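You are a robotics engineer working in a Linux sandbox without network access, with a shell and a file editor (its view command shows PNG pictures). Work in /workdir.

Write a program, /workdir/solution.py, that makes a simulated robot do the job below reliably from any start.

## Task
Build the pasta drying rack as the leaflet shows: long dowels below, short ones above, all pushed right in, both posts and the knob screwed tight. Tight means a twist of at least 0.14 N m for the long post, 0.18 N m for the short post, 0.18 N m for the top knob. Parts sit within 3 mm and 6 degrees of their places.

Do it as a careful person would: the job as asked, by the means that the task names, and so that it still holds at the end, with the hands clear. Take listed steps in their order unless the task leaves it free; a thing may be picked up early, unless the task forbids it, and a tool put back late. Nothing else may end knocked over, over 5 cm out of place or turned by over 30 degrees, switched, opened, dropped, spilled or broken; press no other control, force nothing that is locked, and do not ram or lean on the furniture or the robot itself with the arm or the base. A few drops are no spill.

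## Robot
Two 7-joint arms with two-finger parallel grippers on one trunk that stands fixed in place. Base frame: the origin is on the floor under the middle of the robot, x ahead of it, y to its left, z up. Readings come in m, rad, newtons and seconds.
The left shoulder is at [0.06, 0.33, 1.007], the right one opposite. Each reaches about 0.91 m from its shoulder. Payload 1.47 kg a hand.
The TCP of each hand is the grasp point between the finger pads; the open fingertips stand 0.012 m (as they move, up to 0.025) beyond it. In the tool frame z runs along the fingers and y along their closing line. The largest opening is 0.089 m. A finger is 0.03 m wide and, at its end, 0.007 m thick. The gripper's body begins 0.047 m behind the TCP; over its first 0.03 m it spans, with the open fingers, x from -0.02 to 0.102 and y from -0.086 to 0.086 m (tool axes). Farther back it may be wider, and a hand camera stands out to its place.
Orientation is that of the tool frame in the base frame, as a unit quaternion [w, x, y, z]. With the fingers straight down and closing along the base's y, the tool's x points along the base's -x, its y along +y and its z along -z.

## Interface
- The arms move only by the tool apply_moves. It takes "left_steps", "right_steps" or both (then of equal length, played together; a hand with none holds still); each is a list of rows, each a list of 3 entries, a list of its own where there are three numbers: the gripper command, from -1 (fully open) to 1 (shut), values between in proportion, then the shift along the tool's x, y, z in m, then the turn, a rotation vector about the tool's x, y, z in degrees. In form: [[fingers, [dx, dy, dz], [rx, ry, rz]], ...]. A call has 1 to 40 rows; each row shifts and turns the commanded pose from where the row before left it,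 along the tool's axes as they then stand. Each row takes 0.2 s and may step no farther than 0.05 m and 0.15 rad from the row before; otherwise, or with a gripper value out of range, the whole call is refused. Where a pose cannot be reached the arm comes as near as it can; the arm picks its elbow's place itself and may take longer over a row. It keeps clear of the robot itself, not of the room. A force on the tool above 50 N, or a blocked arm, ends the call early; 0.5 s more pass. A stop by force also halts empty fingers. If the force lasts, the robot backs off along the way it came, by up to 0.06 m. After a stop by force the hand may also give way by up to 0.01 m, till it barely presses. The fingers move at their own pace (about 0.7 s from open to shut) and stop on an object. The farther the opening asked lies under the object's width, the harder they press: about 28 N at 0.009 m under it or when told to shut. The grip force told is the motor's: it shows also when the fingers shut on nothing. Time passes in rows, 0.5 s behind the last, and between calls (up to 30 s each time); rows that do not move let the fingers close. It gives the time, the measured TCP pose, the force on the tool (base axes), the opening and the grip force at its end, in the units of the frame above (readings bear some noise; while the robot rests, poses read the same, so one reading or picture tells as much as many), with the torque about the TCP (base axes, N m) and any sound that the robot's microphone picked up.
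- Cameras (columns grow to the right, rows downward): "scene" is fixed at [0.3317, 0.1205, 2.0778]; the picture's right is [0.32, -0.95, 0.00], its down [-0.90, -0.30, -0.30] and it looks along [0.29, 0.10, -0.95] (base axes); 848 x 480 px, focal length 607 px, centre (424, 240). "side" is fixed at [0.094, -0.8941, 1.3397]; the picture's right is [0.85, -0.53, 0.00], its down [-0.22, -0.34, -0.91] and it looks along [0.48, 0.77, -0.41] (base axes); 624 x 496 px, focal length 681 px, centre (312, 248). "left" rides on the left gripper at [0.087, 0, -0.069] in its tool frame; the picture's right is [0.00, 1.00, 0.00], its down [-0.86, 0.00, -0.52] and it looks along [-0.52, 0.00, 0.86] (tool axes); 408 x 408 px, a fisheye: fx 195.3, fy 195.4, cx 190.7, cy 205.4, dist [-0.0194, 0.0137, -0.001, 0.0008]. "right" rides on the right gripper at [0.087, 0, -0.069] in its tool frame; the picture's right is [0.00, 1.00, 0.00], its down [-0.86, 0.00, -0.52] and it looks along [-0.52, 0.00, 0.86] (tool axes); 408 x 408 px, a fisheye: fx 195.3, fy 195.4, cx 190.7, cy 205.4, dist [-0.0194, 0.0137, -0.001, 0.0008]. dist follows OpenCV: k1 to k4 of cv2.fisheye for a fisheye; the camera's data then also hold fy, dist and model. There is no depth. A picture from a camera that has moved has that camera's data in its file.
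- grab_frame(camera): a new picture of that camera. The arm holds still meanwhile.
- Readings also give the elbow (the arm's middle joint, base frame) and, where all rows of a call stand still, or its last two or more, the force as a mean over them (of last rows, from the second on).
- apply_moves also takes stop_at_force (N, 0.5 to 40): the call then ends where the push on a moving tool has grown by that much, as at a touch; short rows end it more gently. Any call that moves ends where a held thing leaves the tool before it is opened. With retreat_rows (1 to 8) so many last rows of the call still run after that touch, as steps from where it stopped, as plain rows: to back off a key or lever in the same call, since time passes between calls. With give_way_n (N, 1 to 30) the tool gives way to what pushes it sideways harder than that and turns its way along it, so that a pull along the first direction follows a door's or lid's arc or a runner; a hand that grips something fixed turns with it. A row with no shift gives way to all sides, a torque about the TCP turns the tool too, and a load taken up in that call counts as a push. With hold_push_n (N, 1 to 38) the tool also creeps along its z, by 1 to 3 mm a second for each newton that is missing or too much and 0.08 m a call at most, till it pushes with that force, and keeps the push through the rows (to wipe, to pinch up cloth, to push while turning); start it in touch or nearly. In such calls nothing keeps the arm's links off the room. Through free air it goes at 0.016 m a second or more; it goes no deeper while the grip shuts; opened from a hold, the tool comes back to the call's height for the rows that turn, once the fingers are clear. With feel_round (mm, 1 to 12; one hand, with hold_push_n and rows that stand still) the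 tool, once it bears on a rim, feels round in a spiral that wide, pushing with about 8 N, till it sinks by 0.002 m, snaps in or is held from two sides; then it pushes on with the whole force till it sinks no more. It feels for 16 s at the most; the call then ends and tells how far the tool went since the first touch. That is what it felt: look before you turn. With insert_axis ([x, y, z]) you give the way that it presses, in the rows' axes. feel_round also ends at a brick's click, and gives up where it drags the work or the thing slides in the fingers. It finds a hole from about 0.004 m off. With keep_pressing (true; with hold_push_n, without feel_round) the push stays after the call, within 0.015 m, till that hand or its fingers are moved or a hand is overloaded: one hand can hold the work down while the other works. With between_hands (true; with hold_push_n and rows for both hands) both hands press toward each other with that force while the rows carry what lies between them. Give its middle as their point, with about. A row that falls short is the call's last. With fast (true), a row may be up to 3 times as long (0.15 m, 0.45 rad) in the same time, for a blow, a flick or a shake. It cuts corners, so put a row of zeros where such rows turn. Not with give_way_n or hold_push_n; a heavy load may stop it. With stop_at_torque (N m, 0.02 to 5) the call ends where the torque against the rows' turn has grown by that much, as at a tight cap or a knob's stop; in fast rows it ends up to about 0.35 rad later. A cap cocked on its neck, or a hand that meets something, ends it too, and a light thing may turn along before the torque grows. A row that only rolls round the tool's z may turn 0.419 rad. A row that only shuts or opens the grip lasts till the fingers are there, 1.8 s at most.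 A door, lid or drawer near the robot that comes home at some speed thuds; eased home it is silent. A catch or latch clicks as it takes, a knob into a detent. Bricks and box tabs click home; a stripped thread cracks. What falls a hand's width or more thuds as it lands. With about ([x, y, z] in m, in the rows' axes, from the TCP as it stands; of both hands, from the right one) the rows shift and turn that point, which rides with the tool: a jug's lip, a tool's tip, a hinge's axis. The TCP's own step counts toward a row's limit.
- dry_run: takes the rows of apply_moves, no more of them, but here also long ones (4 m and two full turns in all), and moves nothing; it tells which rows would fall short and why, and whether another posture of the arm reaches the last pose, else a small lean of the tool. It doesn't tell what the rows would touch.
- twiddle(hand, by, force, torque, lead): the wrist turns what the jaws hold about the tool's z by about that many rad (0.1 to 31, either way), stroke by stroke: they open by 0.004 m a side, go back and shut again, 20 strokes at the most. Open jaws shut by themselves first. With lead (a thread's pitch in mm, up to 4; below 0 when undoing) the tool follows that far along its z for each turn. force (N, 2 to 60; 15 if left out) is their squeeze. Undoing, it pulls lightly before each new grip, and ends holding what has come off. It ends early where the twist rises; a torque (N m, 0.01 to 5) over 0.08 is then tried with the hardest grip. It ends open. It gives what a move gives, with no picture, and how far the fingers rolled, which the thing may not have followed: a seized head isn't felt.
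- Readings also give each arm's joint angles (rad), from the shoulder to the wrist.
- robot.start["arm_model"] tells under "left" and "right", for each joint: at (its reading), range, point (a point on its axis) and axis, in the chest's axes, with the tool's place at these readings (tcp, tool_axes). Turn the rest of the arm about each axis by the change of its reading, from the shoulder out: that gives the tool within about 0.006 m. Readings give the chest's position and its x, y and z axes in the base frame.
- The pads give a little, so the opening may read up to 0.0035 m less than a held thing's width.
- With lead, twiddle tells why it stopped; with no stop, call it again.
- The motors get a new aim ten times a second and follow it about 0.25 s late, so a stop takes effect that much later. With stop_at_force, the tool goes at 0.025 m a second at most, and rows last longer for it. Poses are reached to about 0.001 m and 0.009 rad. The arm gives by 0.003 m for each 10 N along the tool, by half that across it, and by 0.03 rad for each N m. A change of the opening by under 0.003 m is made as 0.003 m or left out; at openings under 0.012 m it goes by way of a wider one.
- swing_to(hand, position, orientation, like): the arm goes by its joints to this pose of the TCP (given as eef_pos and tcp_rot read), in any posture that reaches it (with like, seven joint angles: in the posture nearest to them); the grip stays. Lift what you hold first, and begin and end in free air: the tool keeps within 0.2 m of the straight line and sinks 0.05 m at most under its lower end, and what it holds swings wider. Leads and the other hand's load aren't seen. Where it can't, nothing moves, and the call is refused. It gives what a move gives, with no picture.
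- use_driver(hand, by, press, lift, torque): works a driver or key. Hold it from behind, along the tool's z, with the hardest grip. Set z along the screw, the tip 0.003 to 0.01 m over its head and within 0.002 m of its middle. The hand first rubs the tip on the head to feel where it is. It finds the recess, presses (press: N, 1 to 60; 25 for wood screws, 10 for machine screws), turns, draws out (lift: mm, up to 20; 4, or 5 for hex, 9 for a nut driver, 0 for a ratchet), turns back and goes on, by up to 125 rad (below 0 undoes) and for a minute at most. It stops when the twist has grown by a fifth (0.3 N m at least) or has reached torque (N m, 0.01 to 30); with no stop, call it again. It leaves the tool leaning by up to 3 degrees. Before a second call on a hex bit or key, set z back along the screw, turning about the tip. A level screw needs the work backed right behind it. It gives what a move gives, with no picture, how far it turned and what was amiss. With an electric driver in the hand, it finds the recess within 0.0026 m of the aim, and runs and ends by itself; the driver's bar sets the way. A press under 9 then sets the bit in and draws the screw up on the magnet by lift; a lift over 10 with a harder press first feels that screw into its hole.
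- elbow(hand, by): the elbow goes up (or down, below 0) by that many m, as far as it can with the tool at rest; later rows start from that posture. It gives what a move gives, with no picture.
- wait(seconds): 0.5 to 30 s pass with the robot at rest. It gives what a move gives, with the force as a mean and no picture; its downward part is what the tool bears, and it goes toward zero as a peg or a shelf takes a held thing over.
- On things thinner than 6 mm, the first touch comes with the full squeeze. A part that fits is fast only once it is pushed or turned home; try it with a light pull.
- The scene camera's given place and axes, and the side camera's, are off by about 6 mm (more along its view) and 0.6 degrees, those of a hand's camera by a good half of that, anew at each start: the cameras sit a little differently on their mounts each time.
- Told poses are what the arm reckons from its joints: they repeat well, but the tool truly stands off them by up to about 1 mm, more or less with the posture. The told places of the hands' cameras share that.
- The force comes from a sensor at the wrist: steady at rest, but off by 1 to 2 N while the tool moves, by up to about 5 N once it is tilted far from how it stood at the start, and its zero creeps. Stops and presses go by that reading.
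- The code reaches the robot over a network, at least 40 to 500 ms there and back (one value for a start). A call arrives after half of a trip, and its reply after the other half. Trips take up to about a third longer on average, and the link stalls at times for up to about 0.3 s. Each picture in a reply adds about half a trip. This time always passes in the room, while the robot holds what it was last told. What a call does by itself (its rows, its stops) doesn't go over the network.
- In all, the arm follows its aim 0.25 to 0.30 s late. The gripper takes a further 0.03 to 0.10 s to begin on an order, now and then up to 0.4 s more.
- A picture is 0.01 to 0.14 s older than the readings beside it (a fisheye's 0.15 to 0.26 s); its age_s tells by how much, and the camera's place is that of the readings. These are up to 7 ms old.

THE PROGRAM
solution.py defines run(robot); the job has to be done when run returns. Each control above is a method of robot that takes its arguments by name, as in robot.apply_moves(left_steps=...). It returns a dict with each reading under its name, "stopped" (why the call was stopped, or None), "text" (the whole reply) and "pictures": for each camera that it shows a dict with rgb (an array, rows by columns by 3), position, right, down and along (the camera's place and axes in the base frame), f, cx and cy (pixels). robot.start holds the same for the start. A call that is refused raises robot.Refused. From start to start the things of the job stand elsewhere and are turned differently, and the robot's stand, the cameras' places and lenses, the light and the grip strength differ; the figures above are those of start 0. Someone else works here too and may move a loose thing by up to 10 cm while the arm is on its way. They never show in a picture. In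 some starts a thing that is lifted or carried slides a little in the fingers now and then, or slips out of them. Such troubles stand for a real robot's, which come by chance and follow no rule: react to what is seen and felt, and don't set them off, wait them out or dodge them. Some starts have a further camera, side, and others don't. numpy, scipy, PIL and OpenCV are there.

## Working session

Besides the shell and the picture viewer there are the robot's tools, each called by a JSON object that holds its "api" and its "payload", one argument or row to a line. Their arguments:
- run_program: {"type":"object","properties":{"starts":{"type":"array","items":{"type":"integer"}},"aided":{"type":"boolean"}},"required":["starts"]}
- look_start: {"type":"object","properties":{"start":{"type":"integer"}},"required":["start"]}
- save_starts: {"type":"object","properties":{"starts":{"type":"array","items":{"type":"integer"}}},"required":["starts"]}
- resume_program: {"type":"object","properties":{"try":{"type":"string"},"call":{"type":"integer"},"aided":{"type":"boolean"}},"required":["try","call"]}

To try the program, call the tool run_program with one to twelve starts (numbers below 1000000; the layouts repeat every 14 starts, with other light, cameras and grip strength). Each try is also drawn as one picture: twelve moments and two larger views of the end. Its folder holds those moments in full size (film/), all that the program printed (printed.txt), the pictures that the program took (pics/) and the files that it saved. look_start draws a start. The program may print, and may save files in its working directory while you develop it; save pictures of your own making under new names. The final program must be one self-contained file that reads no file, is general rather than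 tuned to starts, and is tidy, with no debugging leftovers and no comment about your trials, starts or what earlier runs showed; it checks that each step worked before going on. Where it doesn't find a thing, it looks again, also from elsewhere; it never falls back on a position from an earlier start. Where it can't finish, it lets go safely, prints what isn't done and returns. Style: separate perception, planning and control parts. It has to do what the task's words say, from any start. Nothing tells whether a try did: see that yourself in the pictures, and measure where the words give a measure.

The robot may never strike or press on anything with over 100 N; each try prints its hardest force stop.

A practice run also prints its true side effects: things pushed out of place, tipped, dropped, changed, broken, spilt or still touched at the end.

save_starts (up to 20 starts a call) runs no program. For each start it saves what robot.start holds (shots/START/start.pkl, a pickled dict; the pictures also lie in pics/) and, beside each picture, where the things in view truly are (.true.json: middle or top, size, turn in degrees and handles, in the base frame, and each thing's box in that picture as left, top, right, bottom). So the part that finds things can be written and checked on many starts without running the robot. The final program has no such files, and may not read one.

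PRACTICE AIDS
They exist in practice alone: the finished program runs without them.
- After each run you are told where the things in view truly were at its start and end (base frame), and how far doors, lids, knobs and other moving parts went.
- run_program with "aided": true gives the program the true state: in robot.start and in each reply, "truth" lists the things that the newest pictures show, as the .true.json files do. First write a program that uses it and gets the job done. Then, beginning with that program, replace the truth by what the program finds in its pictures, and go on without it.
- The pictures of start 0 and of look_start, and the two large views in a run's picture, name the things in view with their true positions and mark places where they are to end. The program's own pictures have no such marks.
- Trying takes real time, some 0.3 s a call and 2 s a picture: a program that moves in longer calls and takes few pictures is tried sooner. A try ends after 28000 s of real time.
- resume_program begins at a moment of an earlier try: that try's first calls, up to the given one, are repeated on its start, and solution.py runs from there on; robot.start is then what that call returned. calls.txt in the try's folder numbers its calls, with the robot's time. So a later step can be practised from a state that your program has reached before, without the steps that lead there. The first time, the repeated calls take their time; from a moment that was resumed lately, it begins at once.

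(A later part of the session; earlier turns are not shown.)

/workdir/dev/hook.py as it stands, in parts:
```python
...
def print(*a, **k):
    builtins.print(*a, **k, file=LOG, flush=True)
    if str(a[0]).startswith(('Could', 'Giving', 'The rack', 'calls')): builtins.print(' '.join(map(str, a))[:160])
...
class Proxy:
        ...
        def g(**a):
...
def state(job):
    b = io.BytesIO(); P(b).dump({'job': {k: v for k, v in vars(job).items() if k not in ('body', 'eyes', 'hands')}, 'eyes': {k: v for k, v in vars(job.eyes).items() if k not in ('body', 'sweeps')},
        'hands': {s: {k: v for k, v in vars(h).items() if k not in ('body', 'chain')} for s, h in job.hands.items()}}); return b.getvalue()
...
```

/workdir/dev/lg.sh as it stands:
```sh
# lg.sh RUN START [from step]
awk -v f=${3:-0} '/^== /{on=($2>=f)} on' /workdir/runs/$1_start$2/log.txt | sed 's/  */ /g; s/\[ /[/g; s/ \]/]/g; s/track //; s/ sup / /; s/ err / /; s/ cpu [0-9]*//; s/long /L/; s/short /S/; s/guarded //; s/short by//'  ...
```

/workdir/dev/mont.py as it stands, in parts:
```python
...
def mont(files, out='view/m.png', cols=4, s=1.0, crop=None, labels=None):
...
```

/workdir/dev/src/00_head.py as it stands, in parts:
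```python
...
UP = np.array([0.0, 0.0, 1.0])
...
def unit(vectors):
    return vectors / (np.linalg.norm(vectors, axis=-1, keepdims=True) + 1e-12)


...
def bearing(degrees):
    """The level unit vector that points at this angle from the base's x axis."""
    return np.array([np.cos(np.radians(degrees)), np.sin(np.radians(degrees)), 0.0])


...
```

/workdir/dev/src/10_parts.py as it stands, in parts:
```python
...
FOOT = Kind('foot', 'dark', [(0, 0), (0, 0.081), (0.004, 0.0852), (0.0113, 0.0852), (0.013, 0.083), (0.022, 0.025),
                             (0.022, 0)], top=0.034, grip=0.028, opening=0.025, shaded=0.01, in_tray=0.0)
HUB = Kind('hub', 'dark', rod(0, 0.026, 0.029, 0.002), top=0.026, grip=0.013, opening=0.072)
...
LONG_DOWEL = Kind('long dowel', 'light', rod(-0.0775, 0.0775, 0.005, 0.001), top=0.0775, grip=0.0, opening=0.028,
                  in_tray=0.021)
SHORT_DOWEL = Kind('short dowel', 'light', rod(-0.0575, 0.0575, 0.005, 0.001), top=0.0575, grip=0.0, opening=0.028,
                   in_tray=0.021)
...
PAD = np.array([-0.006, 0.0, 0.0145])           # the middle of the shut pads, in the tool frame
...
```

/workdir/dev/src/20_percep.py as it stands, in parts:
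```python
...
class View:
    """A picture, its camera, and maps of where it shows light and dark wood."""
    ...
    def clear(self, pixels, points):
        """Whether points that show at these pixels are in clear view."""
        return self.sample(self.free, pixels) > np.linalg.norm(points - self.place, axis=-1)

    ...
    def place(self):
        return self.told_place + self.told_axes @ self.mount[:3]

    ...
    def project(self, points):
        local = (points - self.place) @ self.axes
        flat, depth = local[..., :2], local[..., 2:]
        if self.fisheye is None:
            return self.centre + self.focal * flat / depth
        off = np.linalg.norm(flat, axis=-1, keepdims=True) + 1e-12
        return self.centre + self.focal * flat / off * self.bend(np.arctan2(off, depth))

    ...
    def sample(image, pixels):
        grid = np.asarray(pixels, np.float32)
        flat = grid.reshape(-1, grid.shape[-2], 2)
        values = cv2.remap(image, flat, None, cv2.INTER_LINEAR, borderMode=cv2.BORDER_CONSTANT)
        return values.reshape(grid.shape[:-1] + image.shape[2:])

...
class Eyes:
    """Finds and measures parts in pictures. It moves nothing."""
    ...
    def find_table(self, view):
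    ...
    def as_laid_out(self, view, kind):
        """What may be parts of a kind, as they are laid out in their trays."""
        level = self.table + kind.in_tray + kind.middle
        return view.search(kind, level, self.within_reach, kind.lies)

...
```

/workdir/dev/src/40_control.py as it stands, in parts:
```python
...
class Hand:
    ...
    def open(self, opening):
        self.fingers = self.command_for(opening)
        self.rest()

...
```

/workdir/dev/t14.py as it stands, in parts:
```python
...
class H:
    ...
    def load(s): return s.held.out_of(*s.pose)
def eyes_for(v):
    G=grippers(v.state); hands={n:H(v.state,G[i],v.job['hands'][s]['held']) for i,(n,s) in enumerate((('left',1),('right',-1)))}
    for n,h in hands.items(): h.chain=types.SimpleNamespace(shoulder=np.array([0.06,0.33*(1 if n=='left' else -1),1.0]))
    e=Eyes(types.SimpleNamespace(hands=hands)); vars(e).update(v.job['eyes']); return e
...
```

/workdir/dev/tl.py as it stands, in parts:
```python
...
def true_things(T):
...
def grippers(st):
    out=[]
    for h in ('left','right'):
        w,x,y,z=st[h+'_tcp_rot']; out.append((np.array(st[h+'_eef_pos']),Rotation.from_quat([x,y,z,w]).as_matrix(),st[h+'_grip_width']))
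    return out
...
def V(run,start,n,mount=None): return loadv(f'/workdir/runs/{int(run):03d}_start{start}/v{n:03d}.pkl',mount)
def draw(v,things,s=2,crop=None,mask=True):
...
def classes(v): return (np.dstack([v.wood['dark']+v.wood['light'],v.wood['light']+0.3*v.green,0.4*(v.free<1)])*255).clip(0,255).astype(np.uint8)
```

```bash
cd /workdir; sh dev/lg.sh 036 3 4 1300;  sh dev/lg.sh 036 12 12 1000 | sed 's/dyaw [-0-9.]* slope 0.0//g'
```

```text
== 4 slide a hub onto the Lpost call 180 t 272 | #23 hub 0.77 [-1.5 0.8 -0.4]; #24 hub 0.94 [-0.9 0.6 -0.3]; rack #25 [597 -24] [0.2 1.]; rack #26 [597 -24] [0.1 0.9]; load moved [0.1 0. -0.2] #26 hub 0.64 [-1. 0. -0.5]; r stop Sby [-0. 0.1 10.6] F [-0.6 0. 0.6]; on #27 hub 0.78 [-0.6 0.8 -1.1];
== 5 turn a hole of that hub to the side call 215 t 323 | rack #28 [598 -24] [-0.8 1.1]; hole -48.6 -1.6; rack #29 [598 -24] [-1.5 1.]; rack #30 [597 -24] [-0.3 0.7]; hole -82.5 1.5;
== 6 push Ldowel 1 in call 238 t 354 | #31 Ldowel 0.71 [-27.9 -581.4 -0.4] dyaw -1.8 slope 0.0; #32 Ldowel 0.99 [-28. -581.4 -0.4] dyaw -1.6 slope 0.0;Could not push Ldowel 1 in: the fingers have missed the long dowel.;
== 6 push Ldowel 1 in call 261 t 384 | #33 Ldowel 0.71 [-28. -621.9 -0.4] dyaw -1.7 slope 0.0; #34 Ldowel 0.95 [-28. -621.9 -0.4] dyaw -1.6 slope 0.0;Could not push Ldowel 1 in: the fingers have missed the long dowel.;
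== 6 push Ldowel 1 in call 281 t 411 |Could not push Ldowel 1 in: the long dowel is out of reach.;
== 6 push Ldowel 1 in call 283 t 413 |Could not push Ldowel 1 in: the long dowel is out of reach.;Giving up. Not done: push Ldowel 1 in; turn the hub on; push long dowel 2 in; turn the hub on; push long dowel 3 in; turn the hub on; push long dowel 4 in; turn the hub on; set the Spost on; screw the short post tight; slide a hub onto the short post; turn a hole of that hub to the side; push short dowel 1 in; turn the hub on; push short dowel 2 in; turn the hub on; push short dowel 3 in; turn the hub on; push short dowel 4 in; turn the hub on; stagger the tiers; set the top knob on; screw the top knob tight; take the hands away;calls 285 t 414.6;spot [595. -25.3 739.3];


== 12 push Ldowel 4 in call 386 t 493 | #47 Ldowel 1.00 [-0.5 -1.1 -0.] ; #48 Ldowel 0.99 [-0.9 -1.3 -0.] ; rack #49 [601 158] [-1. 0.8]; rack #50 [601 158] [-0.7 0.2]; load moved [-0.3 0. 0.7] #50 Ldowel 0.79 [-0.2 1.1 -1.4] dyaw -0.0 slope -0.2 TILT 89; hole 91.6 -0.4; rack #51 [601 158] [-1.1 1.5]; rack #52 [601 158] [-1.2 1.]; hole 91.2 -0.8; l end Sby [0.4 5.4 0.6] F [-0.4 5.8 -0.3]; press -0.1/10 0.1/14 1.0/17 6.6/18 10.4/17 12.1/19 12.0/23;
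== 13 turn the hub on call 429 t 541 |
== 14 set the Spost on call 437 t 552 | #53 Spost 0.98 [-0.7 0.6 -0.]; #54 Spost 1.00 [-0.4 0.4 0.]; rack #55 [601 158] [-0.2 0.3]; rack #56 [601 158] [-0.5 -0.4]; load moved [0.1 -0.1 -0.1] #56 Spost 0.69 [-0.7 -0.3 -1.2]; r stop Sby [-1. -0.3 9.6] F [0.7 -0.5 1.5]; on #57 Spost 0.89 [-0.4 -0.6 -1.3];
== 15 screw the Spost tight call 471 t 595 | rack #58 [601 158] [0.1 -1.]; stroke 296 [-1 1 13] ; stroke 291 [1 1 14] ; stroke 290 [2 1 14] ; stroke 164 [-2 1 0] stop; twist 0.35 [-2.8 1.9 15.1] q7 -0.58;
== 16 slide a hub onto the Spost call 517 t 664 | #59 hub 0.77 [-0.6 0.9 0.]; #60 hub 0.97 [-0.9 0.4 0.1]; rack #61 [603 159] [-0.7 0.5]; rack #62 [603 159] [-1.1 0.2]; load moved [-0. 0.4 0.2] #62 hub 0.72 [-0.7 -0.2 0.1]; r stop Sby [-0. 1. 9.5] F [0.5 -0.7 1.5]; on #63 hub 0.88 [-0.5 -0.2 0.3];
== 17 turn a hole of that hub to the side call 552 t 709 | rack #64 [603 159] [-0.2 0.7]; hole -62.5 -1.5; rack #65 [603 159] [-1.2 1.8]; rack #66 [603 159] [-0.9 0.4]; hole -72.4 -0.4; rack #67 [603 159] [-1. 1.9]; rack #68 [603 159] [-0.3 0.3]; hole -87.0 -0.0;
== 18 push Sdowel 1 in call 589 t 755 | #69 Sdowel 1.00 [-0.2 1. -0.] ; #70 Sdowel 0.97 [-1.1 0.4 -0.1] ; rack #71 [603 159] [0.1 0.4]; rack #72 [603 159] [-0.4 -0.6]; load moved [0. 1.1 -0.] #72 Sdowel 0.93 [-0. 0.7 0.1] dyaw 0.1 slope -0.1; hole -86.6 0.4; rack #73 [603 159] [-0.4 -0.1]; rack #74 [603 159] [-0.4 0.1]; hole -87.0 0.0; r stop Sby [1. -4.9 1.] F [-0.5 -0.8 0.6]; press 0.1/6 0.1/10 1.3/14 7.5/14 11.9/13 12.7/17 13.0/20 13.0/23;
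== 19 turn the hub on call 639 t 811 |
== 20 push Sdowel 2 in call 646 t 824 | #75 Sdowel 1.00 [0.1 2. -0.] ; #76 Sdowel 1.00 [-1.1 0.8 -0.] ; rack #77 [605 157] [-0.2 0.5]; rack #78 [605 157] [-0.7 -0.3]; load moved [0.1 0.6 -0.1] #78 Sdowel 0.91 [0.1 0.2 0.] ; hole -86.2 0.8; rack #79 [605 157] [-0.7 0.1]; rack #80 [605 157] [-0.4 0.5]; hole -85.5 1.5; r stop Sby [0.9 -5.4 0.1] F [-0.7 -0.5 0.2]; press 0.1/5 0.2/10 1.0/14 1.9/18 10.1/16 13.5/17 13.4/20 17.3/22 22.1/22; rack #81 [605 161] [-0.2 1.6]; spokes 0.2 1.7; r stop Sby [1. -6. -0.4] F [0.6 0.1 1.]; press 0.5/6 0.6/12 0.8/17 1.0/22 1.1/26 1.3/30 1.6/32;Could not push Sdowel 2 in: the dowel does not go home.;
== 20 push Sdowel 2 in call 724 t 912 | rack #82 [604 158] [0. 0.8]; spokes -13.0 1.7; rack #83 [604 158] [0.3 -0.2]; rack #84 [604 158] [-0.2 0.1]; spokes 0.2 2.0; r stop Sby [-0. -5.9 0.3] F [0.7 -1.1 0.7]; press 0.5/5 0.4/9 0.8/14 0.9/19 1.0/24 1.2/29 1.4/33 2.9/35;Could not push Sdowel 2 in: the dowel does not go home.;
== 20 push Sdowel 2 in call 762 t 957 | rack #85 [605 158] [-0.4 0.3]; spokes -13.2 1.7; rack #86 [605 158] [-0.5 -0.4]; rack #87 [605 157] [-0.7 1.]; spokes 0.2 2.0; r stop Sby [-1.4 -6. -0.3] F [0.3 -1.4 0.9]; ! apply_moves 990.9 ['stops so far: 1', 'stopped in row 1 (left hand): the arm was blocked; the commanded pose is now the measured one']; ! apply_moves 991.7 ['stops so far: 1']; ! apply_moves 992.5 ['stops so far: 1']; ! apply_moves 993.3 ['stops so far: 1']; ! apply_moves 994.2 ['stops so far: 1']; ! apply_moves 995.1 ['stops so far: 1']; ! apply_moves 996.0 ['stops so far: 1']; ! apply_moves 996.8 ['stops so far: 1']; press 0.6/5 0.5/9 0.8/15 1.1/21 1.1/27 1.1/33 6.0/34 5.5/1 5.7/7 6.2/13 5.8/20 5.9/27 6.2/35 5.9/38; ! apply_moves 997.6 ['stops so far: 1']; ! apply_moves 998.8 ['stops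 so far: 1'];Could not push Sdowel 2 in: the dowel does not go home.; ! apply_moves 999.6 ['stops so far: 1']; ! apply_moves 1000.8 ['stops so far: 1']; ! apply_moves 1001.8 ['stops so far: 1'];
== 20 push Sdowel 2 in call 810 t 1012 | ! swing_to 1013.9 ['stops so far: 1']; ! swing_to 1015.5 ['stops so far: 1']; ! apply_moves 1017.3 ['stops so far: 1']; ! wait 1018.4 ['stops so far: 1']; rack #88 [609 162] [-0.3 0.2]; spokes 12.2 1.7; ! swing_to 1020.4 ['stops so far: 1']; ! apply_moves 1021.8 ['stops so far: 1']; ! wait 1022.9 ['stops so far: 1']; rack #89 [609 162] [-0.3 -0.5]; ! apply_moves 1024.1 ['stops so far: 1']; ! apply_moves 1024.9 ['stops so far: 1']; ! apply_moves 1025.7 ['stops so far: 1']; ! apply_moves 1027.6 ['stops so far: 1']; ! swing_to 1028.7 ['stops so far: 1']; ! wait 1029.8 ['stops so far: 1']; rack #90 [609 162] [-0.7 0.3]; spokes 0.2 2.0; ! swing_to 1031.8 ['stops so far: 1']; ! apply_moves 1032.8 ['stops so far: 1']; ! apply_moves 1033.8 ['stops so far: 1']; ! apply_moves 1036.2 ['stops so far: 1']; r stop Sby [-0.2 -6.5 -0.] F [0.7 -0.7 1.]; ! apply_moves 1037.0 ['stops so far: 1']; ! apply_moves 1037.8 ['stops so far: 1']; ! apply_moves 1038.6 ['sto
```

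```bash
cd /workdir; cat > /tmp/a.py <<'E'
exec(open('/workdir/dev/tl.py').read())
np.set_printoptions(precision=1)
for st,ns,side in ((12,(80,81,84,87,90),0),(1,(74,75,78,81,84,85),0)):
  for n in ns:
    v=V('036',st,n); P,A,w=grippers(v.state)[side]; h=v.job['hands'][1]
    H=[t for t in v.T if t['name']=='hub' and t['centre'][2]>0.96][0]; Dw=[t for t in v.T if t['name']=='short dowel' and t['centre'][2]>0.95]
    print(st,n,v.by[1],'pad',(P+A@PAD)*1000,'off anchor',(P-h['anchor'][0])*1000,'aim',(h['aim'][0]-P)*1000,w,'F',v.state['left_contact_force'],'hub',H['centre'],H['yaw'],H['tilt'],[(round(np.linalg.norm(np.array(d['centre'])-H['centre'])*1000,1),d['yaw'],d['tilt']) for d in Dw])
E
python /tmp/a.py; awk '/^== 20 .* call 810/{on=1} on' runs/036_start12/log.txt | grep -v "\['stops so far: 1'\]" | cut -c1-300 | head -20
```

```text
12 80 start_dowel pad [604.2 157.2 967.9] off anchor [0. 0. 0.] aim [ 0.  -0.3 -0.5] 0.056 F [-0.1, -0.3, -0.4] hub [0.605, 0.157, 0.968] -177.0 0 [(np.float64(68.0), -89.0, 89), (np.float64(111.2), 4.0, 90)]
12 81 find_spoke pad [604.6 161.  970.1] off anchor [0.4 3.8 2.2] aim [-0.4 -3.8 -2.2] 0.056 F [-1.4, -1.8, -0.2] hub [0.605, 0.161, 0.97] -177.0 0 [(np.float64(68.0), -89.0, 89), (np.float64(68.3), 5.0, 90)]
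12 84 find_spoke pad [603.8 157.9 968. ] off anchor [0. 0. 0.] aim [ 0.5 -0.1 -0. ] 0.0563 F [-0.3, -0.5, -0.4] hub [0.604, 0.158, 0.968] 170.0 0 [(np.float64(68.3), -102.0, 89), (np.float64(68.6), -8.0, 89)]
12 87 find_spoke pad [604.6 158.1 967.5] off anchor [0. 0. 0.] aim [ 0.2 -0.1  0.3] 0.0563 F [-0.3, -0.3, 0.0] hub [0.605, 0.157, 0.968] 157.0 0 [(np.float64(68.5), -115.0, 89), (np.float64(67.8), -21.0, 91)]
12 90 find_spoke pad [608.8 161.5 968. ] off anchor [0. 0. 0.] aim [-0.3  0.1 -0.5] 0.0563 F [-0.5, -0.3, 0.0] hub [0.609, 0.162, 0.968] 170.0 0 [(np.float64(68.5), -103.0, 89), (np.float64(68.9), -8.0, 92)]
1 74 start_dowel pad [597.3 138.8 967.5] off anchor [0. 0. 0.] aim [0.1 0.  0.2] 0.056 F [0.2, -0.6, -1.1] hub [0.598, 0.138, 0.968] -93.0 1 [(np.float64(110.3), -4.0, 90)]
1 75 find_spoke pad [598.1 140.9 968. ] off anchor [0.7 2.1 0.5] aim [-0.7 -2.1 -0.5] 0.056 F [-1.3, -1.4, -0.9] hub [0.598, 0.141, 0.969] -94.0 0 [(np.float64(81.2), -3.0, 93)]
1 78 find_spoke pad [597.2 139.5 968. ] off anchor [-0.1  0.   0. ] aim [-0.1  0.1 -0.4] 0.0564 F [-0.3, -0.1, -1.2] hub [0.597, 0.14, 0.968] -103.0 0 [(np.float64(73.4), -10.0, 93)]
1 81 find_spoke pad [594.8 141.  968. ] off anchor [0. 0. 0.] aim [ 0.3  0.2 -0. ] 0.0564 F [-0.2, -0.4, -1.1] hub [0.595, 0.141, 0.968] -102.0 0 [(np.float64(73.2), -9.0, 93)]
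1 84 find_spoke pad [595.7 144.1 967.2] off anchor [-0.1 -0.1  0. ] aim [ 0.3 -0.1  0.8] 0.0564 F [-0.6, -0.5, -0.9] hub [0.596, 0.144, 0.968] -99.0 0 [(np.float64(72.5), -5.0, 93)]
1 85 find_spoke pad [596.2 146.4 966.7] off anchor [ 0.4  2.2 -0.5] aim [-0.4 -2.2  0.5] 0.056 F [1.0, -1.2, -0.9] hub [0.592, 0.151, 0.97] -97.0 0 [(np.float64(72.3), -3.0, 93)]
== 20 push short dowel 2 in call 810 t 1012 cpu 12
    rack #88 [609 162] [-0.3  0.2]
    spokes 12.2 err 1.7
    rack #89 [609 162] [-0.3 -0.5]
    rack #90 [609 162] [-0.7  0.3]
    spokes 0.2 err 2.0
    guarded r stop short by [-0.2 -6.5 -0. ] F [ 0.7 -0.7  1. ]
   ! apply_moves 1045.3 ['stops so far: 1', 'stopped in row 1 (left hand): the held thing left the tool; the commanded pose is now the measured one']
    press 0.2/4 0.5/9 0.9/14 0.5/18 0.7/23 1.0/29 1.0/33 7.3/32 7.5/37 23.7/33
Could not push short dowel 2 in: the dowel does not go home.
Giving up. Not done: push short dowel 2 in; turn the hub on; push short dowel 3 in; turn the hub on; push short dowel 4 in; turn the hub on; stagger the tiers; set the top knob on; screw the top knob tight; take the hands away
calls 852 t 1060.2
spot [595.  156.6 739.7]
```

```bash
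cd /workdir; grep -n "rack #25\|rack #26\|rack #63\|rack #64\|rack #19\|rack #57\|rack #109\|mount\|table" runs/036_start1/log.txt | cut -c1-250; cat > /tmp/a.py <<'E'
exec(open('/workdir/dev/t14.py').read().split("OLD=None")[0])
ims=[]
for st in (1,3):
    v=V('036',st,1); e=eyes_for(v); e.find_table(v)
    for k in (LONG_DOWEL,SHORT_DOWEL):
        c=e.as_laid_out(v,k); print(st,k.name,[np.round(t.place[:2]*1000).astype(int).tolist() for t in c])
    ims.append(draw(v,[],2,(150,90,720,400),False))
mont(ims,cols=1)
E
python /tmp/a.py
```

```text
2:   mount right [ 3.2 -1.1  0.3] [-0.01, -0.15, -0.12] table 0.7420
7:   mount left [ 2.   0.6 -4. ] [-0.32, -0.13, -0.16] table 0.7387
15:    table 0.7400 {'scene': ([8.9, -15.2, 4.5], [0.0, 0.0, 0.0]), 'left': ([1.7, 1.2, -4.1], [-0.26, -0.1, -0.14]), 'right': ([3.1, -1.7, 0.4], [-0.07, -0.13, -0.1])}
20:    rack #19 [598 138] [-0.6 -0.7]
35:    rack #25 [598 138] [-0.2 -0.3]
36:    rack #26 [598 138] [ 0.3 -0.7]
106:    rack #57 [598 139] [ 0.3 -1.3]
121:    rack #63 [597 138] [ 0.8 -0.3]
122:    rack #64 [597 138] [-0.3  0.3]
233:    rack #109 [599 144] [-0.3 -1. ]
1 long dowel [[647, 479], [646, 520], [648, 438], [654, 399], [631, -156], [635, -235], [635, -195], [633, -113]]
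1 short dowel [[653, -156], [654, -234], [653, -196], [666, 480], [660, 520], [634, 439], [673, 401], [654, -115], [588, 395], [572, 475]]
3 long dowel [[686, 274], [655, -351], [655, -310], [689, 316], [652, -389], [652, -269], [726, 355], [759, 395]]
3 short dowel [[675, -350], [675, -309], [676, -389], [667, 275], [701, 316], [676, -268], [726, 355], [756, 276], [759, 395]]
```

View /workdir/view/m.png

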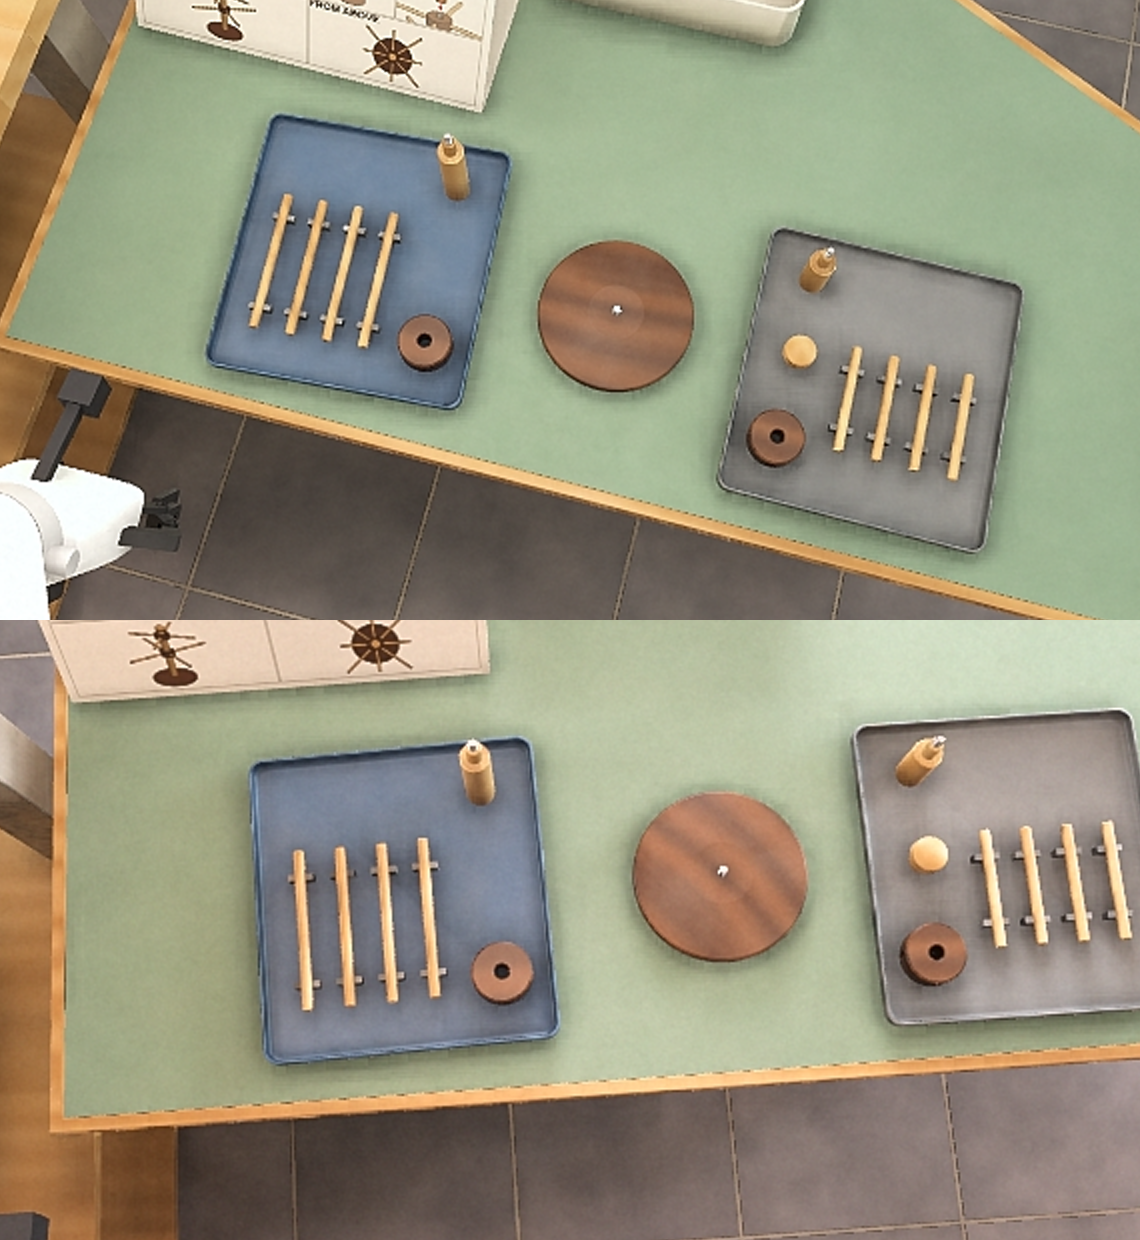

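```bash
cd /workdir; cat > /tmp/a.py <<'E'
exec(open('/workdir/dev/t14.py').read().split("OLD=None")[0])
v=V('036',3,1); c=(270,190,400,320)
a=draw(v,[],4,c,False); b=cv2.resize(classes(v)[c[1]:c[3],c[0]:c[2]],None,fx=4,fy=4,interpolation=0)
mont([a,b],cols=2)
np.set_printoptions(precision=2,suppress=True)
print(v.raw[230,295:305]); 
red,green,blue=np.log(v.rgb+6).transpose(2,0,1); cast=np.median((red-blue)[v.green]); print(cast, np.median(v.raw[v.green],axis=0))
print(np.c_[(red-blue-cast)[230,295:305],(red-green-cast/2)[230,295:305],(green-blue-cast/2)[230,295:305]])
E
python /tmp/a.py; ls dev; ls shots/0 shots/0/pics
```

```text
[[113 112 119]
 [112 106 109]
 [120  97  82]
 [220 173 131]
 [230 171 113]
 [255 199 139]
 [255 202 147]
 [254 210 169]
 [166 140 117]
 [ 99  88  84]]
0.08045268 [192. 202. 174.]
[[-0.12 -0.03 -0.09]
 [-0.01  0.03 -0.04]
 [ 0.26  0.15  0.11]
 [ 0.43  0.2   0.24]
 [ 0.55  0.23  0.33]
 [ 0.51  0.2   0.31]
 [ 0.44  0.18  0.26]
 [ 0.34  0.15  0.19]
 [ 0.27  0.13  0.14]
 [ 0.09  0.07  0.02]]
base.py
e1.py
e10.py
e11.py
e12.py
e13.py
e14.py
e15.py
e16.py
e17.py
e2.py
e3.py
e4.py
e5.py
e6.py
e7.py
e8.py
e9.py
ed.py
hook.py
kin.py
lg.sh
mk.py
mkx.sh
mont.py
mount0.pkl
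mount24.pkl
pr.sh
src
t1.py
t10.py
t11.py
t12.py
t13.py
t14.py
t15.py
t2.py
t3.py
t4.py
t5.py
t6.py
t7.py
t8.py
t9.py
t_col.py
t_ik.py
t_kin.py
t_reach.py
t_sw.py
tl.py
x_common.py
xb.py
shots/0:
pics
start.pkl

shots/0/pics:
000_left.json
000_left.png
000_left.true.json
000_right.json
000_right.png
000_right.true.json
000_scene.json
000_scene.png
000_scene.true.json
000_side.json
000_side.png
000_side.true.json
```

View /workdir/view/m.png

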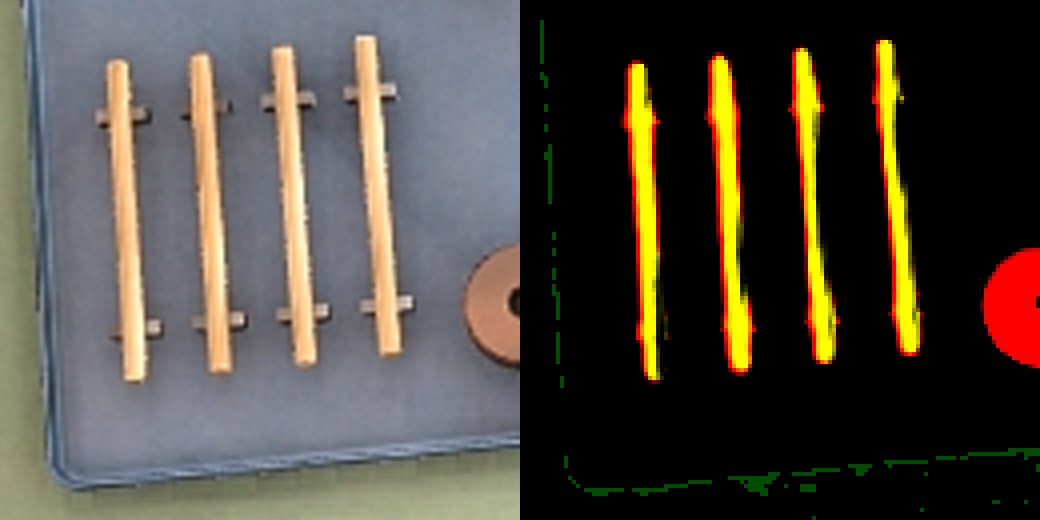

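{"api": "save_starts", "payload": {
  "starts": [14,15,16,17,18,19,20,21,22,23,24,25,26,27,28,29,30,31,32,33]
}}

```text
shots/14: start.pkl, pics/000_scene.true.json, pics/000_right.true.json, pics/000_left.true.json, pics/000_side.true.json
shots/15: start.pkl, pics/000_scene.true.json, pics/000_right.true.json, pics/000_left.true.json, pics/000_side.true.json
shots/16: start.pkl, pics/000_scene.true.json, pics/000_right.true.json, pics/000_left.true.json, pics/000_side.true.json
shots/17: start.pkl, pics/000_scene.true.json, pics/000_right.true.json, pics/000_left.true.json, pics/000_side.true.json
shots/18: start.pkl, pics/000_scene.true.json, pics/000_right.true.json, pics/000_left.true.json, pics/000_side.true.json
shots/19: start.pkl, pics/000_scene.true.json, pics/000_right.true.json, pics/000_left.true.json, pics/000_side.true.json
shots/20: start.pkl, pics/000_scene.true.json, pics/000_right.true.json, pics/000_left.true.json, pics/000_side.true.json
shots/21: start.pkl, pics/000_scene.true.json, pics/000_right.true.json, pics/000_left.true.json, pics/000_side.true.json
shots/22: start.pkl, pics/000_scene.true.json, pics/000_right.true.json, pics/000_left.true.json, pics/000_side.true.json
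shots/23: start.pkl, pics/000_scene.true.json, pics/000_right.true.json, pics/000_left.true.json, pics/000_side.true.json
shots/24: start.pkl, pics/000_scene.true.json, pics/000_right.true.json, pics/000_left.true.json, pics/000_side.true.json
shots/25: start.pkl, pics/000_scene.true.json, pics/000_right.true.json, pics/000_left.true.json, pics/000_side.true.json
shots/26: start.pkl, pics/000_scene.true.json, pics/000_right.true.json, pics/000_left.true.json, pics/000_side.true.json
shots/27: start.pkl, pics/000_scene.true.json, pics/000_right.true.json, pics/000_left.true.json, pics/000_side.true.json
shots/28: start.pkl, pics/000_scene.true.json, pics/000_right.true.json, pics/000_left.true.json, pics/000_side.true.json
shots/29: start.pkl, pics/000_scene.true.json, pics/000_right.true.json, pics/000_left.true.json, pics/000_side.true.json
shots/30: start.pkl, pics/000_scene.true.json, pics/000_right.true.json, pics/000_left.true.json, pics/000_side.true.json
shots/31: start.pkl, pics/000_scene.true.json, pics/000_right.true.json, pics/000_left.true.json, pics/000_side.true.json
shots/32: start.pkl, pics/000_scene.true.json, pics/000_right.true.json, pics/000_left.true.json, pics/000_side.true.json
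shots/33: start.pkl, pics/000_scene.true.json, pics/000_right.true.json, pics/000_left.true.json, pics/000_side.true.json
```

{"api": "save_starts", "payload": {
  "starts": [34,35,36,37,38,39,40,41,42,43,44,45,46,47,48,49,50,51,52,53]
}}

```text
shots/34: start.pkl, pics/000_scene.true.json, pics/000_right.true.json, pics/000_left.true.json, pics/000_side.true.json
shots/35: start.pkl, pics/000_scene.true.json, pics/000_right.true.json, pics/000_left.true.json, pics/000_side.true.json
shots/36: start.pkl, pics/000_scene.true.json, pics/000_right.true.json, pics/000_left.true.json, pics/000_side.true.json
shots/37: start.pkl, pics/000_scene.true.json, pics/000_right.true.json, pics/000_left.true.json, pics/000_side.true.json
shots/38: start.pkl, pics/000_scene.true.json, pics/000_right.true.json, pics/000_left.true.json, pics/000_side.true.json
shots/39: start.pkl, pics/000_scene.true.json, pics/000_right.true.json, pics/000_left.true.json, pics/000_side.true.json
shots/40: start.pkl, pics/000_scene.true.json, pics/000_right.true.json, pics/000_left.true.json, pics/000_side.true.json
shots/41: start.pkl, pics/000_scene.true.json, pics/000_right.true.json, pics/000_left.true.json, pics/000_side.true.json
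shots/42: start.pkl, pics/000_scene.true.json, pics/000_right.true.json, pics/000_left.true.json, pics/000_side.true.json
shots/43: start.pkl, pics/000_scene.true.json, pics/000_right.true.json, pics/000_left.true.json, pics/000_side.true.json
shots/44: start.pkl, pics/000_scene.true.json, pics/000_right.true.json, pics/000_left.true.json, pics/000_side.true.json
shots/45: start.pkl, pics/000_scene.true.json, pics/000_right.true.json, pics/000_left.true.json, pics/000_side.true.json
shots/46: start.pkl, pics/000_scene.true.json, pics/000_right.true.json, pics/000_left.true.json, pics/000_side.true.json
shots/47: start.pkl, pics/000_scene.true.json, pics/000_right.true.json, pics/000_left.true.json, pics/000_side.true.json
shots/48: start.pkl, pics/000_scene.true.json, pics/000_right.true.json, pics/000_left.true.json, pics/000_side.true.json
shots/49: start.pkl, pics/000_scene.true.json, pics/000_right.true.json, pics/000_left.true.json, pics/000_side.true.json
shots/50: start.pkl, pics/000_scene.true.json, pics/000_right.true.json, pics/000_left.true.json, pics/000_side.true.json
shots/51: start.pkl, pics/000_scene.true.json, pics/000_right.true.json, pics/000_left.true.json, pics/000_side.true.json
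shots/52: start.pkl, pics/000_scene.true.json, pics/000_right.true.json, pics/000_left.true.json, pics/000_side.true.json
shots/53: start.pkl, pics/000_scene.true.json, pics/000_right.true.json, pics/000_left.true.json, pics/000_side.true.json
```

{"api": "save_starts", "payload": {
  "starts": [54,55,56,57,58,59,60,61,62,63,64,65,66,67,68,69,70,71,72,73]
}}

```text
shots/54: start.pkl, pics/000_scene.true.json, pics/000_right.true.json, pics/000_left.true.json, pics/000_side.true.json
shots/55: start.pkl, pics/000_scene.true.json, pics/000_right.true.json, pics/000_left.true.json, pics/000_side.true.json
shots/56: start.pkl, pics/000_scene.true.json, pics/000_right.true.json, pics/000_left.true.json, pics/000_side.true.json
shots/57: start.pkl, pics/000_scene.true.json, pics/000_right.true.json, pics/000_left.true.json, pics/000_side.true.json
shots/58: start.pkl, pics/000_scene.true.json, pics/000_right.true.json, pics/000_left.true.json, pics/000_side.true.json
shots/59: start.pkl, pics/000_scene.true.json, pics/000_right.true.json, pics/000_left.true.json, pics/000_side.true.json
shots/60: start.pkl, pics/000_scene.true.json, pics/000_right.true.json, pics/000_left.true.json, pics/000_side.true.json
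shots/61: start.pkl, pics/000_scene.true.json, pics/000_right.true.json, pics/000_left.true.json, pics/000_side.true.json
shots/62: start.pkl, pics/000_scene.true.json, pics/000_right.true.json, pics/000_left.true.json, pics/000_side.true.json
shots/63: start.pkl, pics/000_scene.true.json, pics/000_right.true.json, pics/000_left.true.json, pics/000_side.true.json
shots/64: start.pkl, pics/000_scene.true.json, pics/000_right.true.json, pics/000_left.true.json, pics/000_side.true.json
shots/65: start.pkl, pics/000_scene.true.json, pics/000_right.true.json, pics/000_left.true.json, pics/000_side.true.json
shots/66: start.pkl, pics/000_scene.true.json, pics/000_right.true.json, pics/000_left.true.json, pics/000_side.true.json
shots/67: start.pkl, pics/000_scene.true.json, pics/000_right.true.json, pics/000_left.true.json, pics/000_side.true.json
shots/68: start.pkl, pics/000_scene.true.json, pics/000_right.true.json, pics/000_left.true.json, pics/000_side.true.json
shots/69: start.pkl, pics/000_scene.true.json, pics/000_right.true.json, pics/000_left.true.json, pics/000_side.true.json
shots/70: start.pkl, pics/000_scene.true.json, pics/000_right.true.json, pics/000_left.true.json, pics/000_side.true.json
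shots/71: start.pkl, pics/000_scene.true.json, pics/000_right.true.json, pics/000_left.true.json, pics/000_side.true.json
shots/72: start.pkl, pics/000_scene.true.json, pics/000_right.true.json, pics/000_left.true.json, pics/000_side.true.json
shots/73: start.pkl, pics/000_scene.true.json, pics/000_right.true.json, pics/000_left.true.json, pics/000_side.true.json
```

```bash
cd /workdir; ls shots | wc -l; head -c 900 shots/20/pics/000_scene.true.json
```

```text
74
{"time_s": 0.0, "things": [{"name": "drying rack foot", "centre": [0.692, 0.055, 0.757], "size": [0.17, 0.17, 0.034], "yaw": 117.0, "tilt": 0, "foot_top_z": [0.74, 0.774], "box": [414, 212, 487, 281]}, {"name": "hub", "centre": [0.63, 0.255, 0.758], "size": [0.058, 0.058, 0.026], "yaw": -91.0, "tilt": 0, "foot_top_z": [0.745, 0.771], "box": [375, 294, 401, 322]}, {"name": "long dowel", "centre": [0.691, 0.319, 0.761], "size": [0.01, 0.01, 0.155], "yaw": -91.0, "tilt": 90, "foot_top_z": [0.756, 0.766], "box": [333, 269, 367, 329]}, {"name": "long dowel", "centre": [0.692, 0.359, 0.761], "size": [0.01, 0.01, 0.155], "yaw": -91.0, "tilt": 90, "foot_top_z": [0.756, 0.766], "box": [317, 277, 351, 337]}, {"name": "long dowel", "centre": [0.692, 0.399, 0.761], "size": [0.01, 0.01, 0.155], "yaw": -91.0, "tilt": 90, "foot_top_z": [0.756, 0.766], "box": [301, 285, 335, 346]}, {"name": "long dowel"
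```

```bash
cd /workdir; cat > /tmp/a.py <<'E'
exec(open('/workdir/dev/tl.py').read())
from PIL import Image
ims=[np.array(Image.open(f'shots/{s}/pics/000_scene.png').convert('RGB')) for s in range(14,74)]
mont(ims,cols=7,s=0.27,labels=[str(s) for s in range(14,74)])
E
python /tmp/a.py
```

```text
(no output)
```

View /workdir/view/m.png

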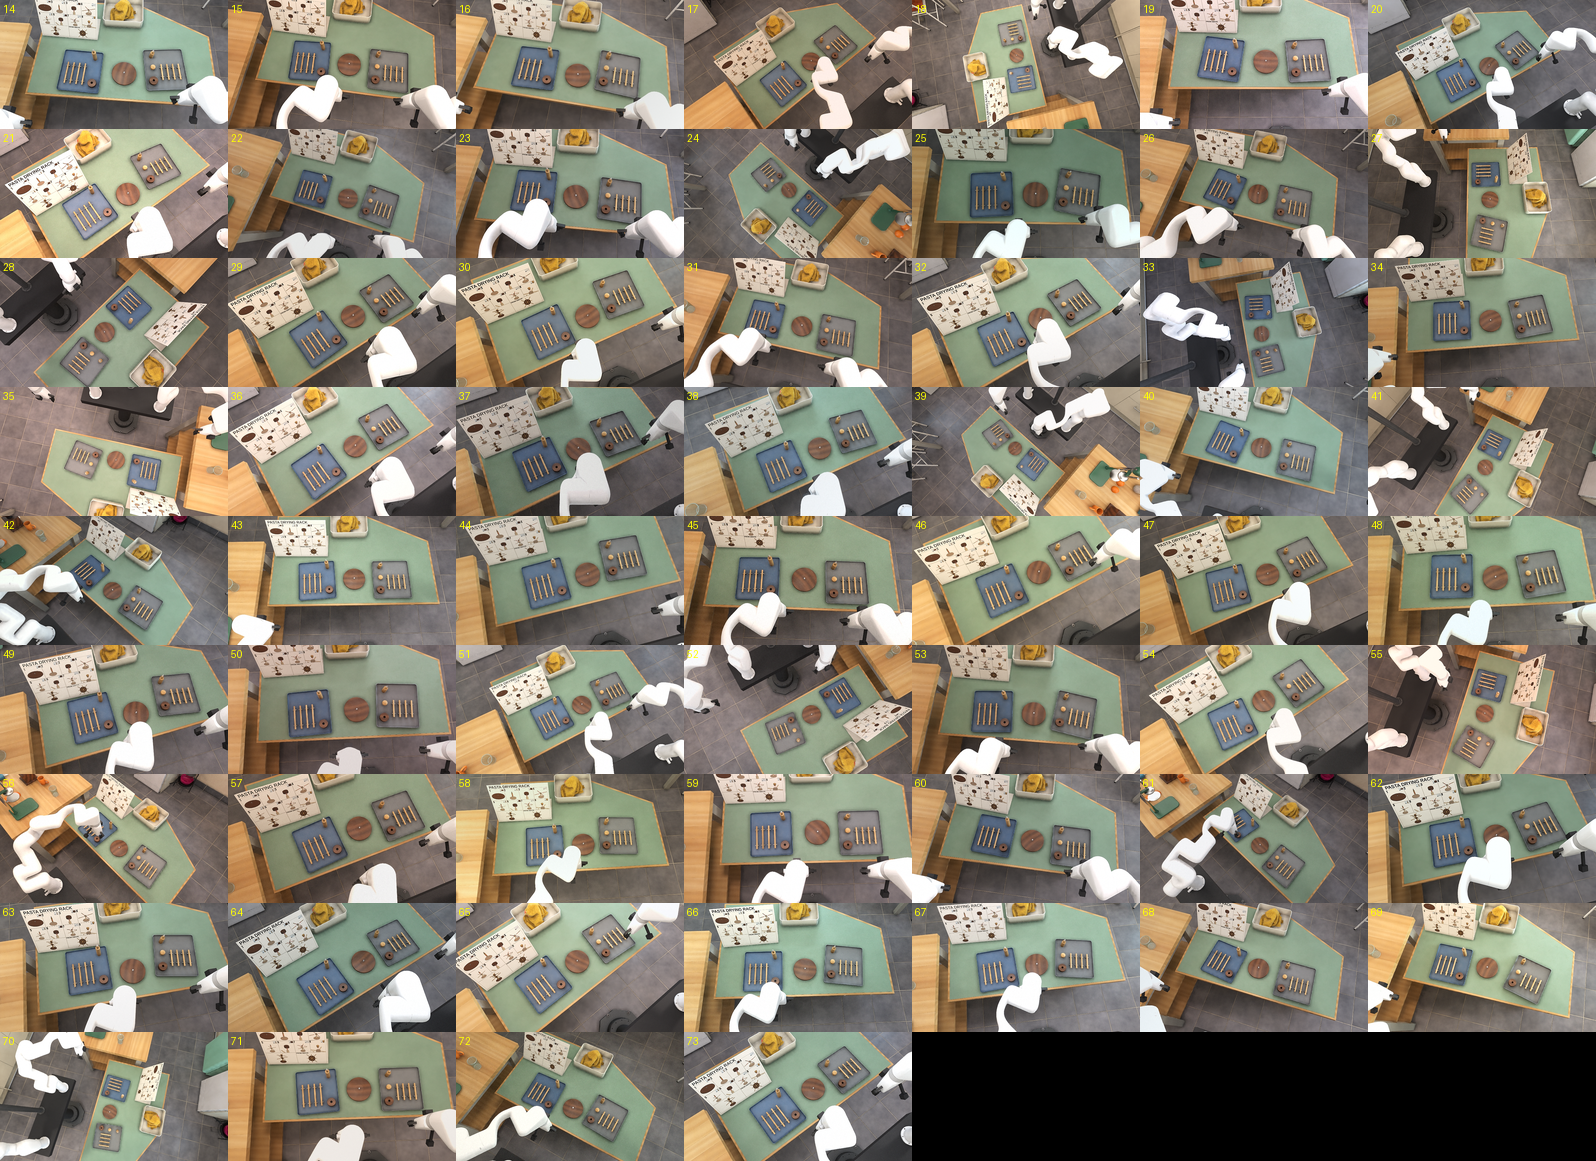

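```bash
cd /workdir; cat > dev/t16.py <<'E'
exec(open('/workdir/dev/t14.py').read().split("OLD=None")[0])
import os
def shot(s,cam='scene'):
    st=pickle.load(open(f'/workdir/shots/{s}/start.pkl','rb')); p=st['pictures'][cam]
    v=View(p,np.zeros(6),grippers(st) if cam!='scene' else ()); v.raw=np.asarray(p['rgb']); v.state=st
    v.T=json.load(open(f'/workdir/shots/{s}/pics/000_{cam}.true.json'))['things']; v.truth=true_things(v.T); return v
def bare_eyes():
    hands={n:types.SimpleNamespace(chain=types.SimpleNamespace(shoulder=np.array([0.06,0.33*g,1.0])),held=None) for n,g in (('left',1),('right',-1))}
    return Eyes(types.SimpleNamespace(hands=hands))
E
cat > /tmp/a.py <<'E'
exec(open('/workdir/dev/t16.py').read())
import matplotlib; matplotlib.use('Agg'); import matplotlib.pyplot as plt
E
python /tmp/a.py 2>&1 | tail -1; cat > /tmp/a.py <<'E'
exec(open('/workdir/dev/t16.py').read())
np.set_printoptions(precision=2,suppress=True)
R=collections.defaultdict(list)
for s in range(74):
  for cam in ('scene','left','right'):
    v=shot(s,cam); L=np.log(v.rgb+6); C=np.dstack([L[...,0]-L[...,2],L[...,1]-(L[...,0]+L[...,2])/2,v.rgb[...,0]])
    F=[t for t in v.truth if t.kind is FOOT]
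    if not F: continue
    f=F[0]
    def samp(P):
        px=v.project(P); ok=v.clear(px,P); return v.sample(C,px)[ok]
    ring=lambda c,r:c+np.array([bearing(a) for a in range(0,360,5)])*r
    tb=samp(np.r_[ring(f.place,0.105),ring(f.place+[-.1,0,0],0.05)]); tb=tb[tb[:,1]>np.median(tb[:,1])-0.02] if len(tb) else tb
    if len(tb)<30: continue
    tb=np.median(tb,axis=0); R[cam[:5]=='scene','table'].append(np.r_[tb,s])
    d=samp(ring(f.place+UP*.015,0.06))
    if len(d)>30: R[cam=='scene','foot'].append(np.r_[np.median(d,axis=0)-tb*[1,1,0],s])
    for t in v.truth:
        if t.kind is HUB:
            d=samp(ring(t.place+UP*.026,0.019))
            if len(d)>40: R[cam=='scene','hub'].append(np.r_[np.median(d,axis=0)-tb*[1,1,0],s])
        if t.kind.lies:
            P=t.place+np.linspace(-.04,.04,12)[:,None]*t.axis; px=v.project(P)
            if v.clear(px,P).all():
                u=unit(px[-1]-px[0])[::-1]*[1,-1]; g=v.sample(C,px[:,None]+np.arange(-8,8.1,.5)[:,None]*u); b=g[np.arange(12),np.argmax(g[...,2],axis=1)]
                R[cam=='scene','dowel'].append(np.r_[np.median(b,axis=0)-tb*[1,1,0],s])
for k in sorted(R):
    a=np.array(R[k]); print(k,len(a),*[np.percentile(a[:,i],[0,2,10,50,90,98,100]) for i in range(3)],sep='\n    ')
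a=np.array(R[True,'table']); print(a[np.argsort(a[:,1])[:6]]); print(a[np.argsort(a[:,0])[-6:]])
E
python /tmp/a.py
```

```text
ModuleNotFoundError: No module named 'matplotlib'
(False, 'dowel')
    738
    [-0.09  0.09  0.19  0.28  0.39  0.44  0.51]
    [-0.13 -0.12 -0.1  -0.08 -0.04 -0.02  0.01]
    [143.91 164.21 183.97 222.13 247.78 253.02 254.89]
(False, 'foot')
    120
    [0.17 0.24 0.32 0.45 0.53 0.56 0.56]
    [-0.21 -0.2  -0.19 -0.17 -0.15 -0.13 -0.12]
    [112.38 125.37 134.53 157.87 185.88 197.31 204.89]
(False, 'hub')
    246
    [0.01 0.1  0.27 0.45 0.54 0.57 0.63]
    [-0.2  -0.2  -0.19 -0.17 -0.15 -0.14 -0.11]
    [ 96.61 113.56 126.29 146.06 172.81 186.97 211.63]
(False, 'table')
    141
    [-0.12 -0.1  -0.02  0.07  0.14  0.19  0.23]
    [0.08 0.1  0.11 0.13 0.15 0.16 0.16]
    [132.9  141.15 151.15 175.37 198.85 214.19 234.93]
(True, 'dowel')
    592
    [-0.33  0.22  0.32  0.44  0.53  0.58  0.66]
    [-0.17 -0.13 -0.09 -0.07 -0.03  0.07  0.08]
    [ 62.98 176.85 201.64 230.17 249.71 253.52 254.75]
(True, 'foot')
    74
    [0.37 0.42 0.43 0.48 0.51 0.52 0.53]
    [-0.21 -0.2  -0.2  -0.19 -0.18 -0.05 -0.04]
    [ 88.35 105.9  113.38 130.38 151.31 165.42 184.07]
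(True, 'hub')
    148
    [-0.17  0.03  0.29  0.43  0.51  0.55  0.56]
    [-0.21 -0.2  -0.2  -0.19 -0.17 -0.05 -0.04]
    [ 40.12  68.62  80.17 118.41 142.07 161.39 204.05]
(True, 'table')
    74
    [-0.07 -0.06 -0.02  0.07  0.15  0.19  0.23]
    [-0.01  0.    0.11  0.14  0.16  0.17  0.19]
    [101.2  121.65 127.68 148.41 183.06 242.23 252.99]
[[ -0.    -0.01 232.95   5.  ]
 [  0.19  -0.   208.07  17.  ]
 [  0.02   0.   252.99  32.  ]
 [  0.01   0.01 222.27  37.  ]
 [ -0.01   0.01 250.15  62.  ]
 [  0.04   0.05 190.93  49.  ]]
[[  0.16   0.14 139.07  57.  ]
 [  0.16   0.11 199.32  21.  ]
 [  0.17   0.16 149.91   7.  ]
 [  0.18   0.14 149.03  10.  ]
 [  0.19  -0.   208.07  17.  ]
 [  0.23   0.11 167.76  55.  ]]
```

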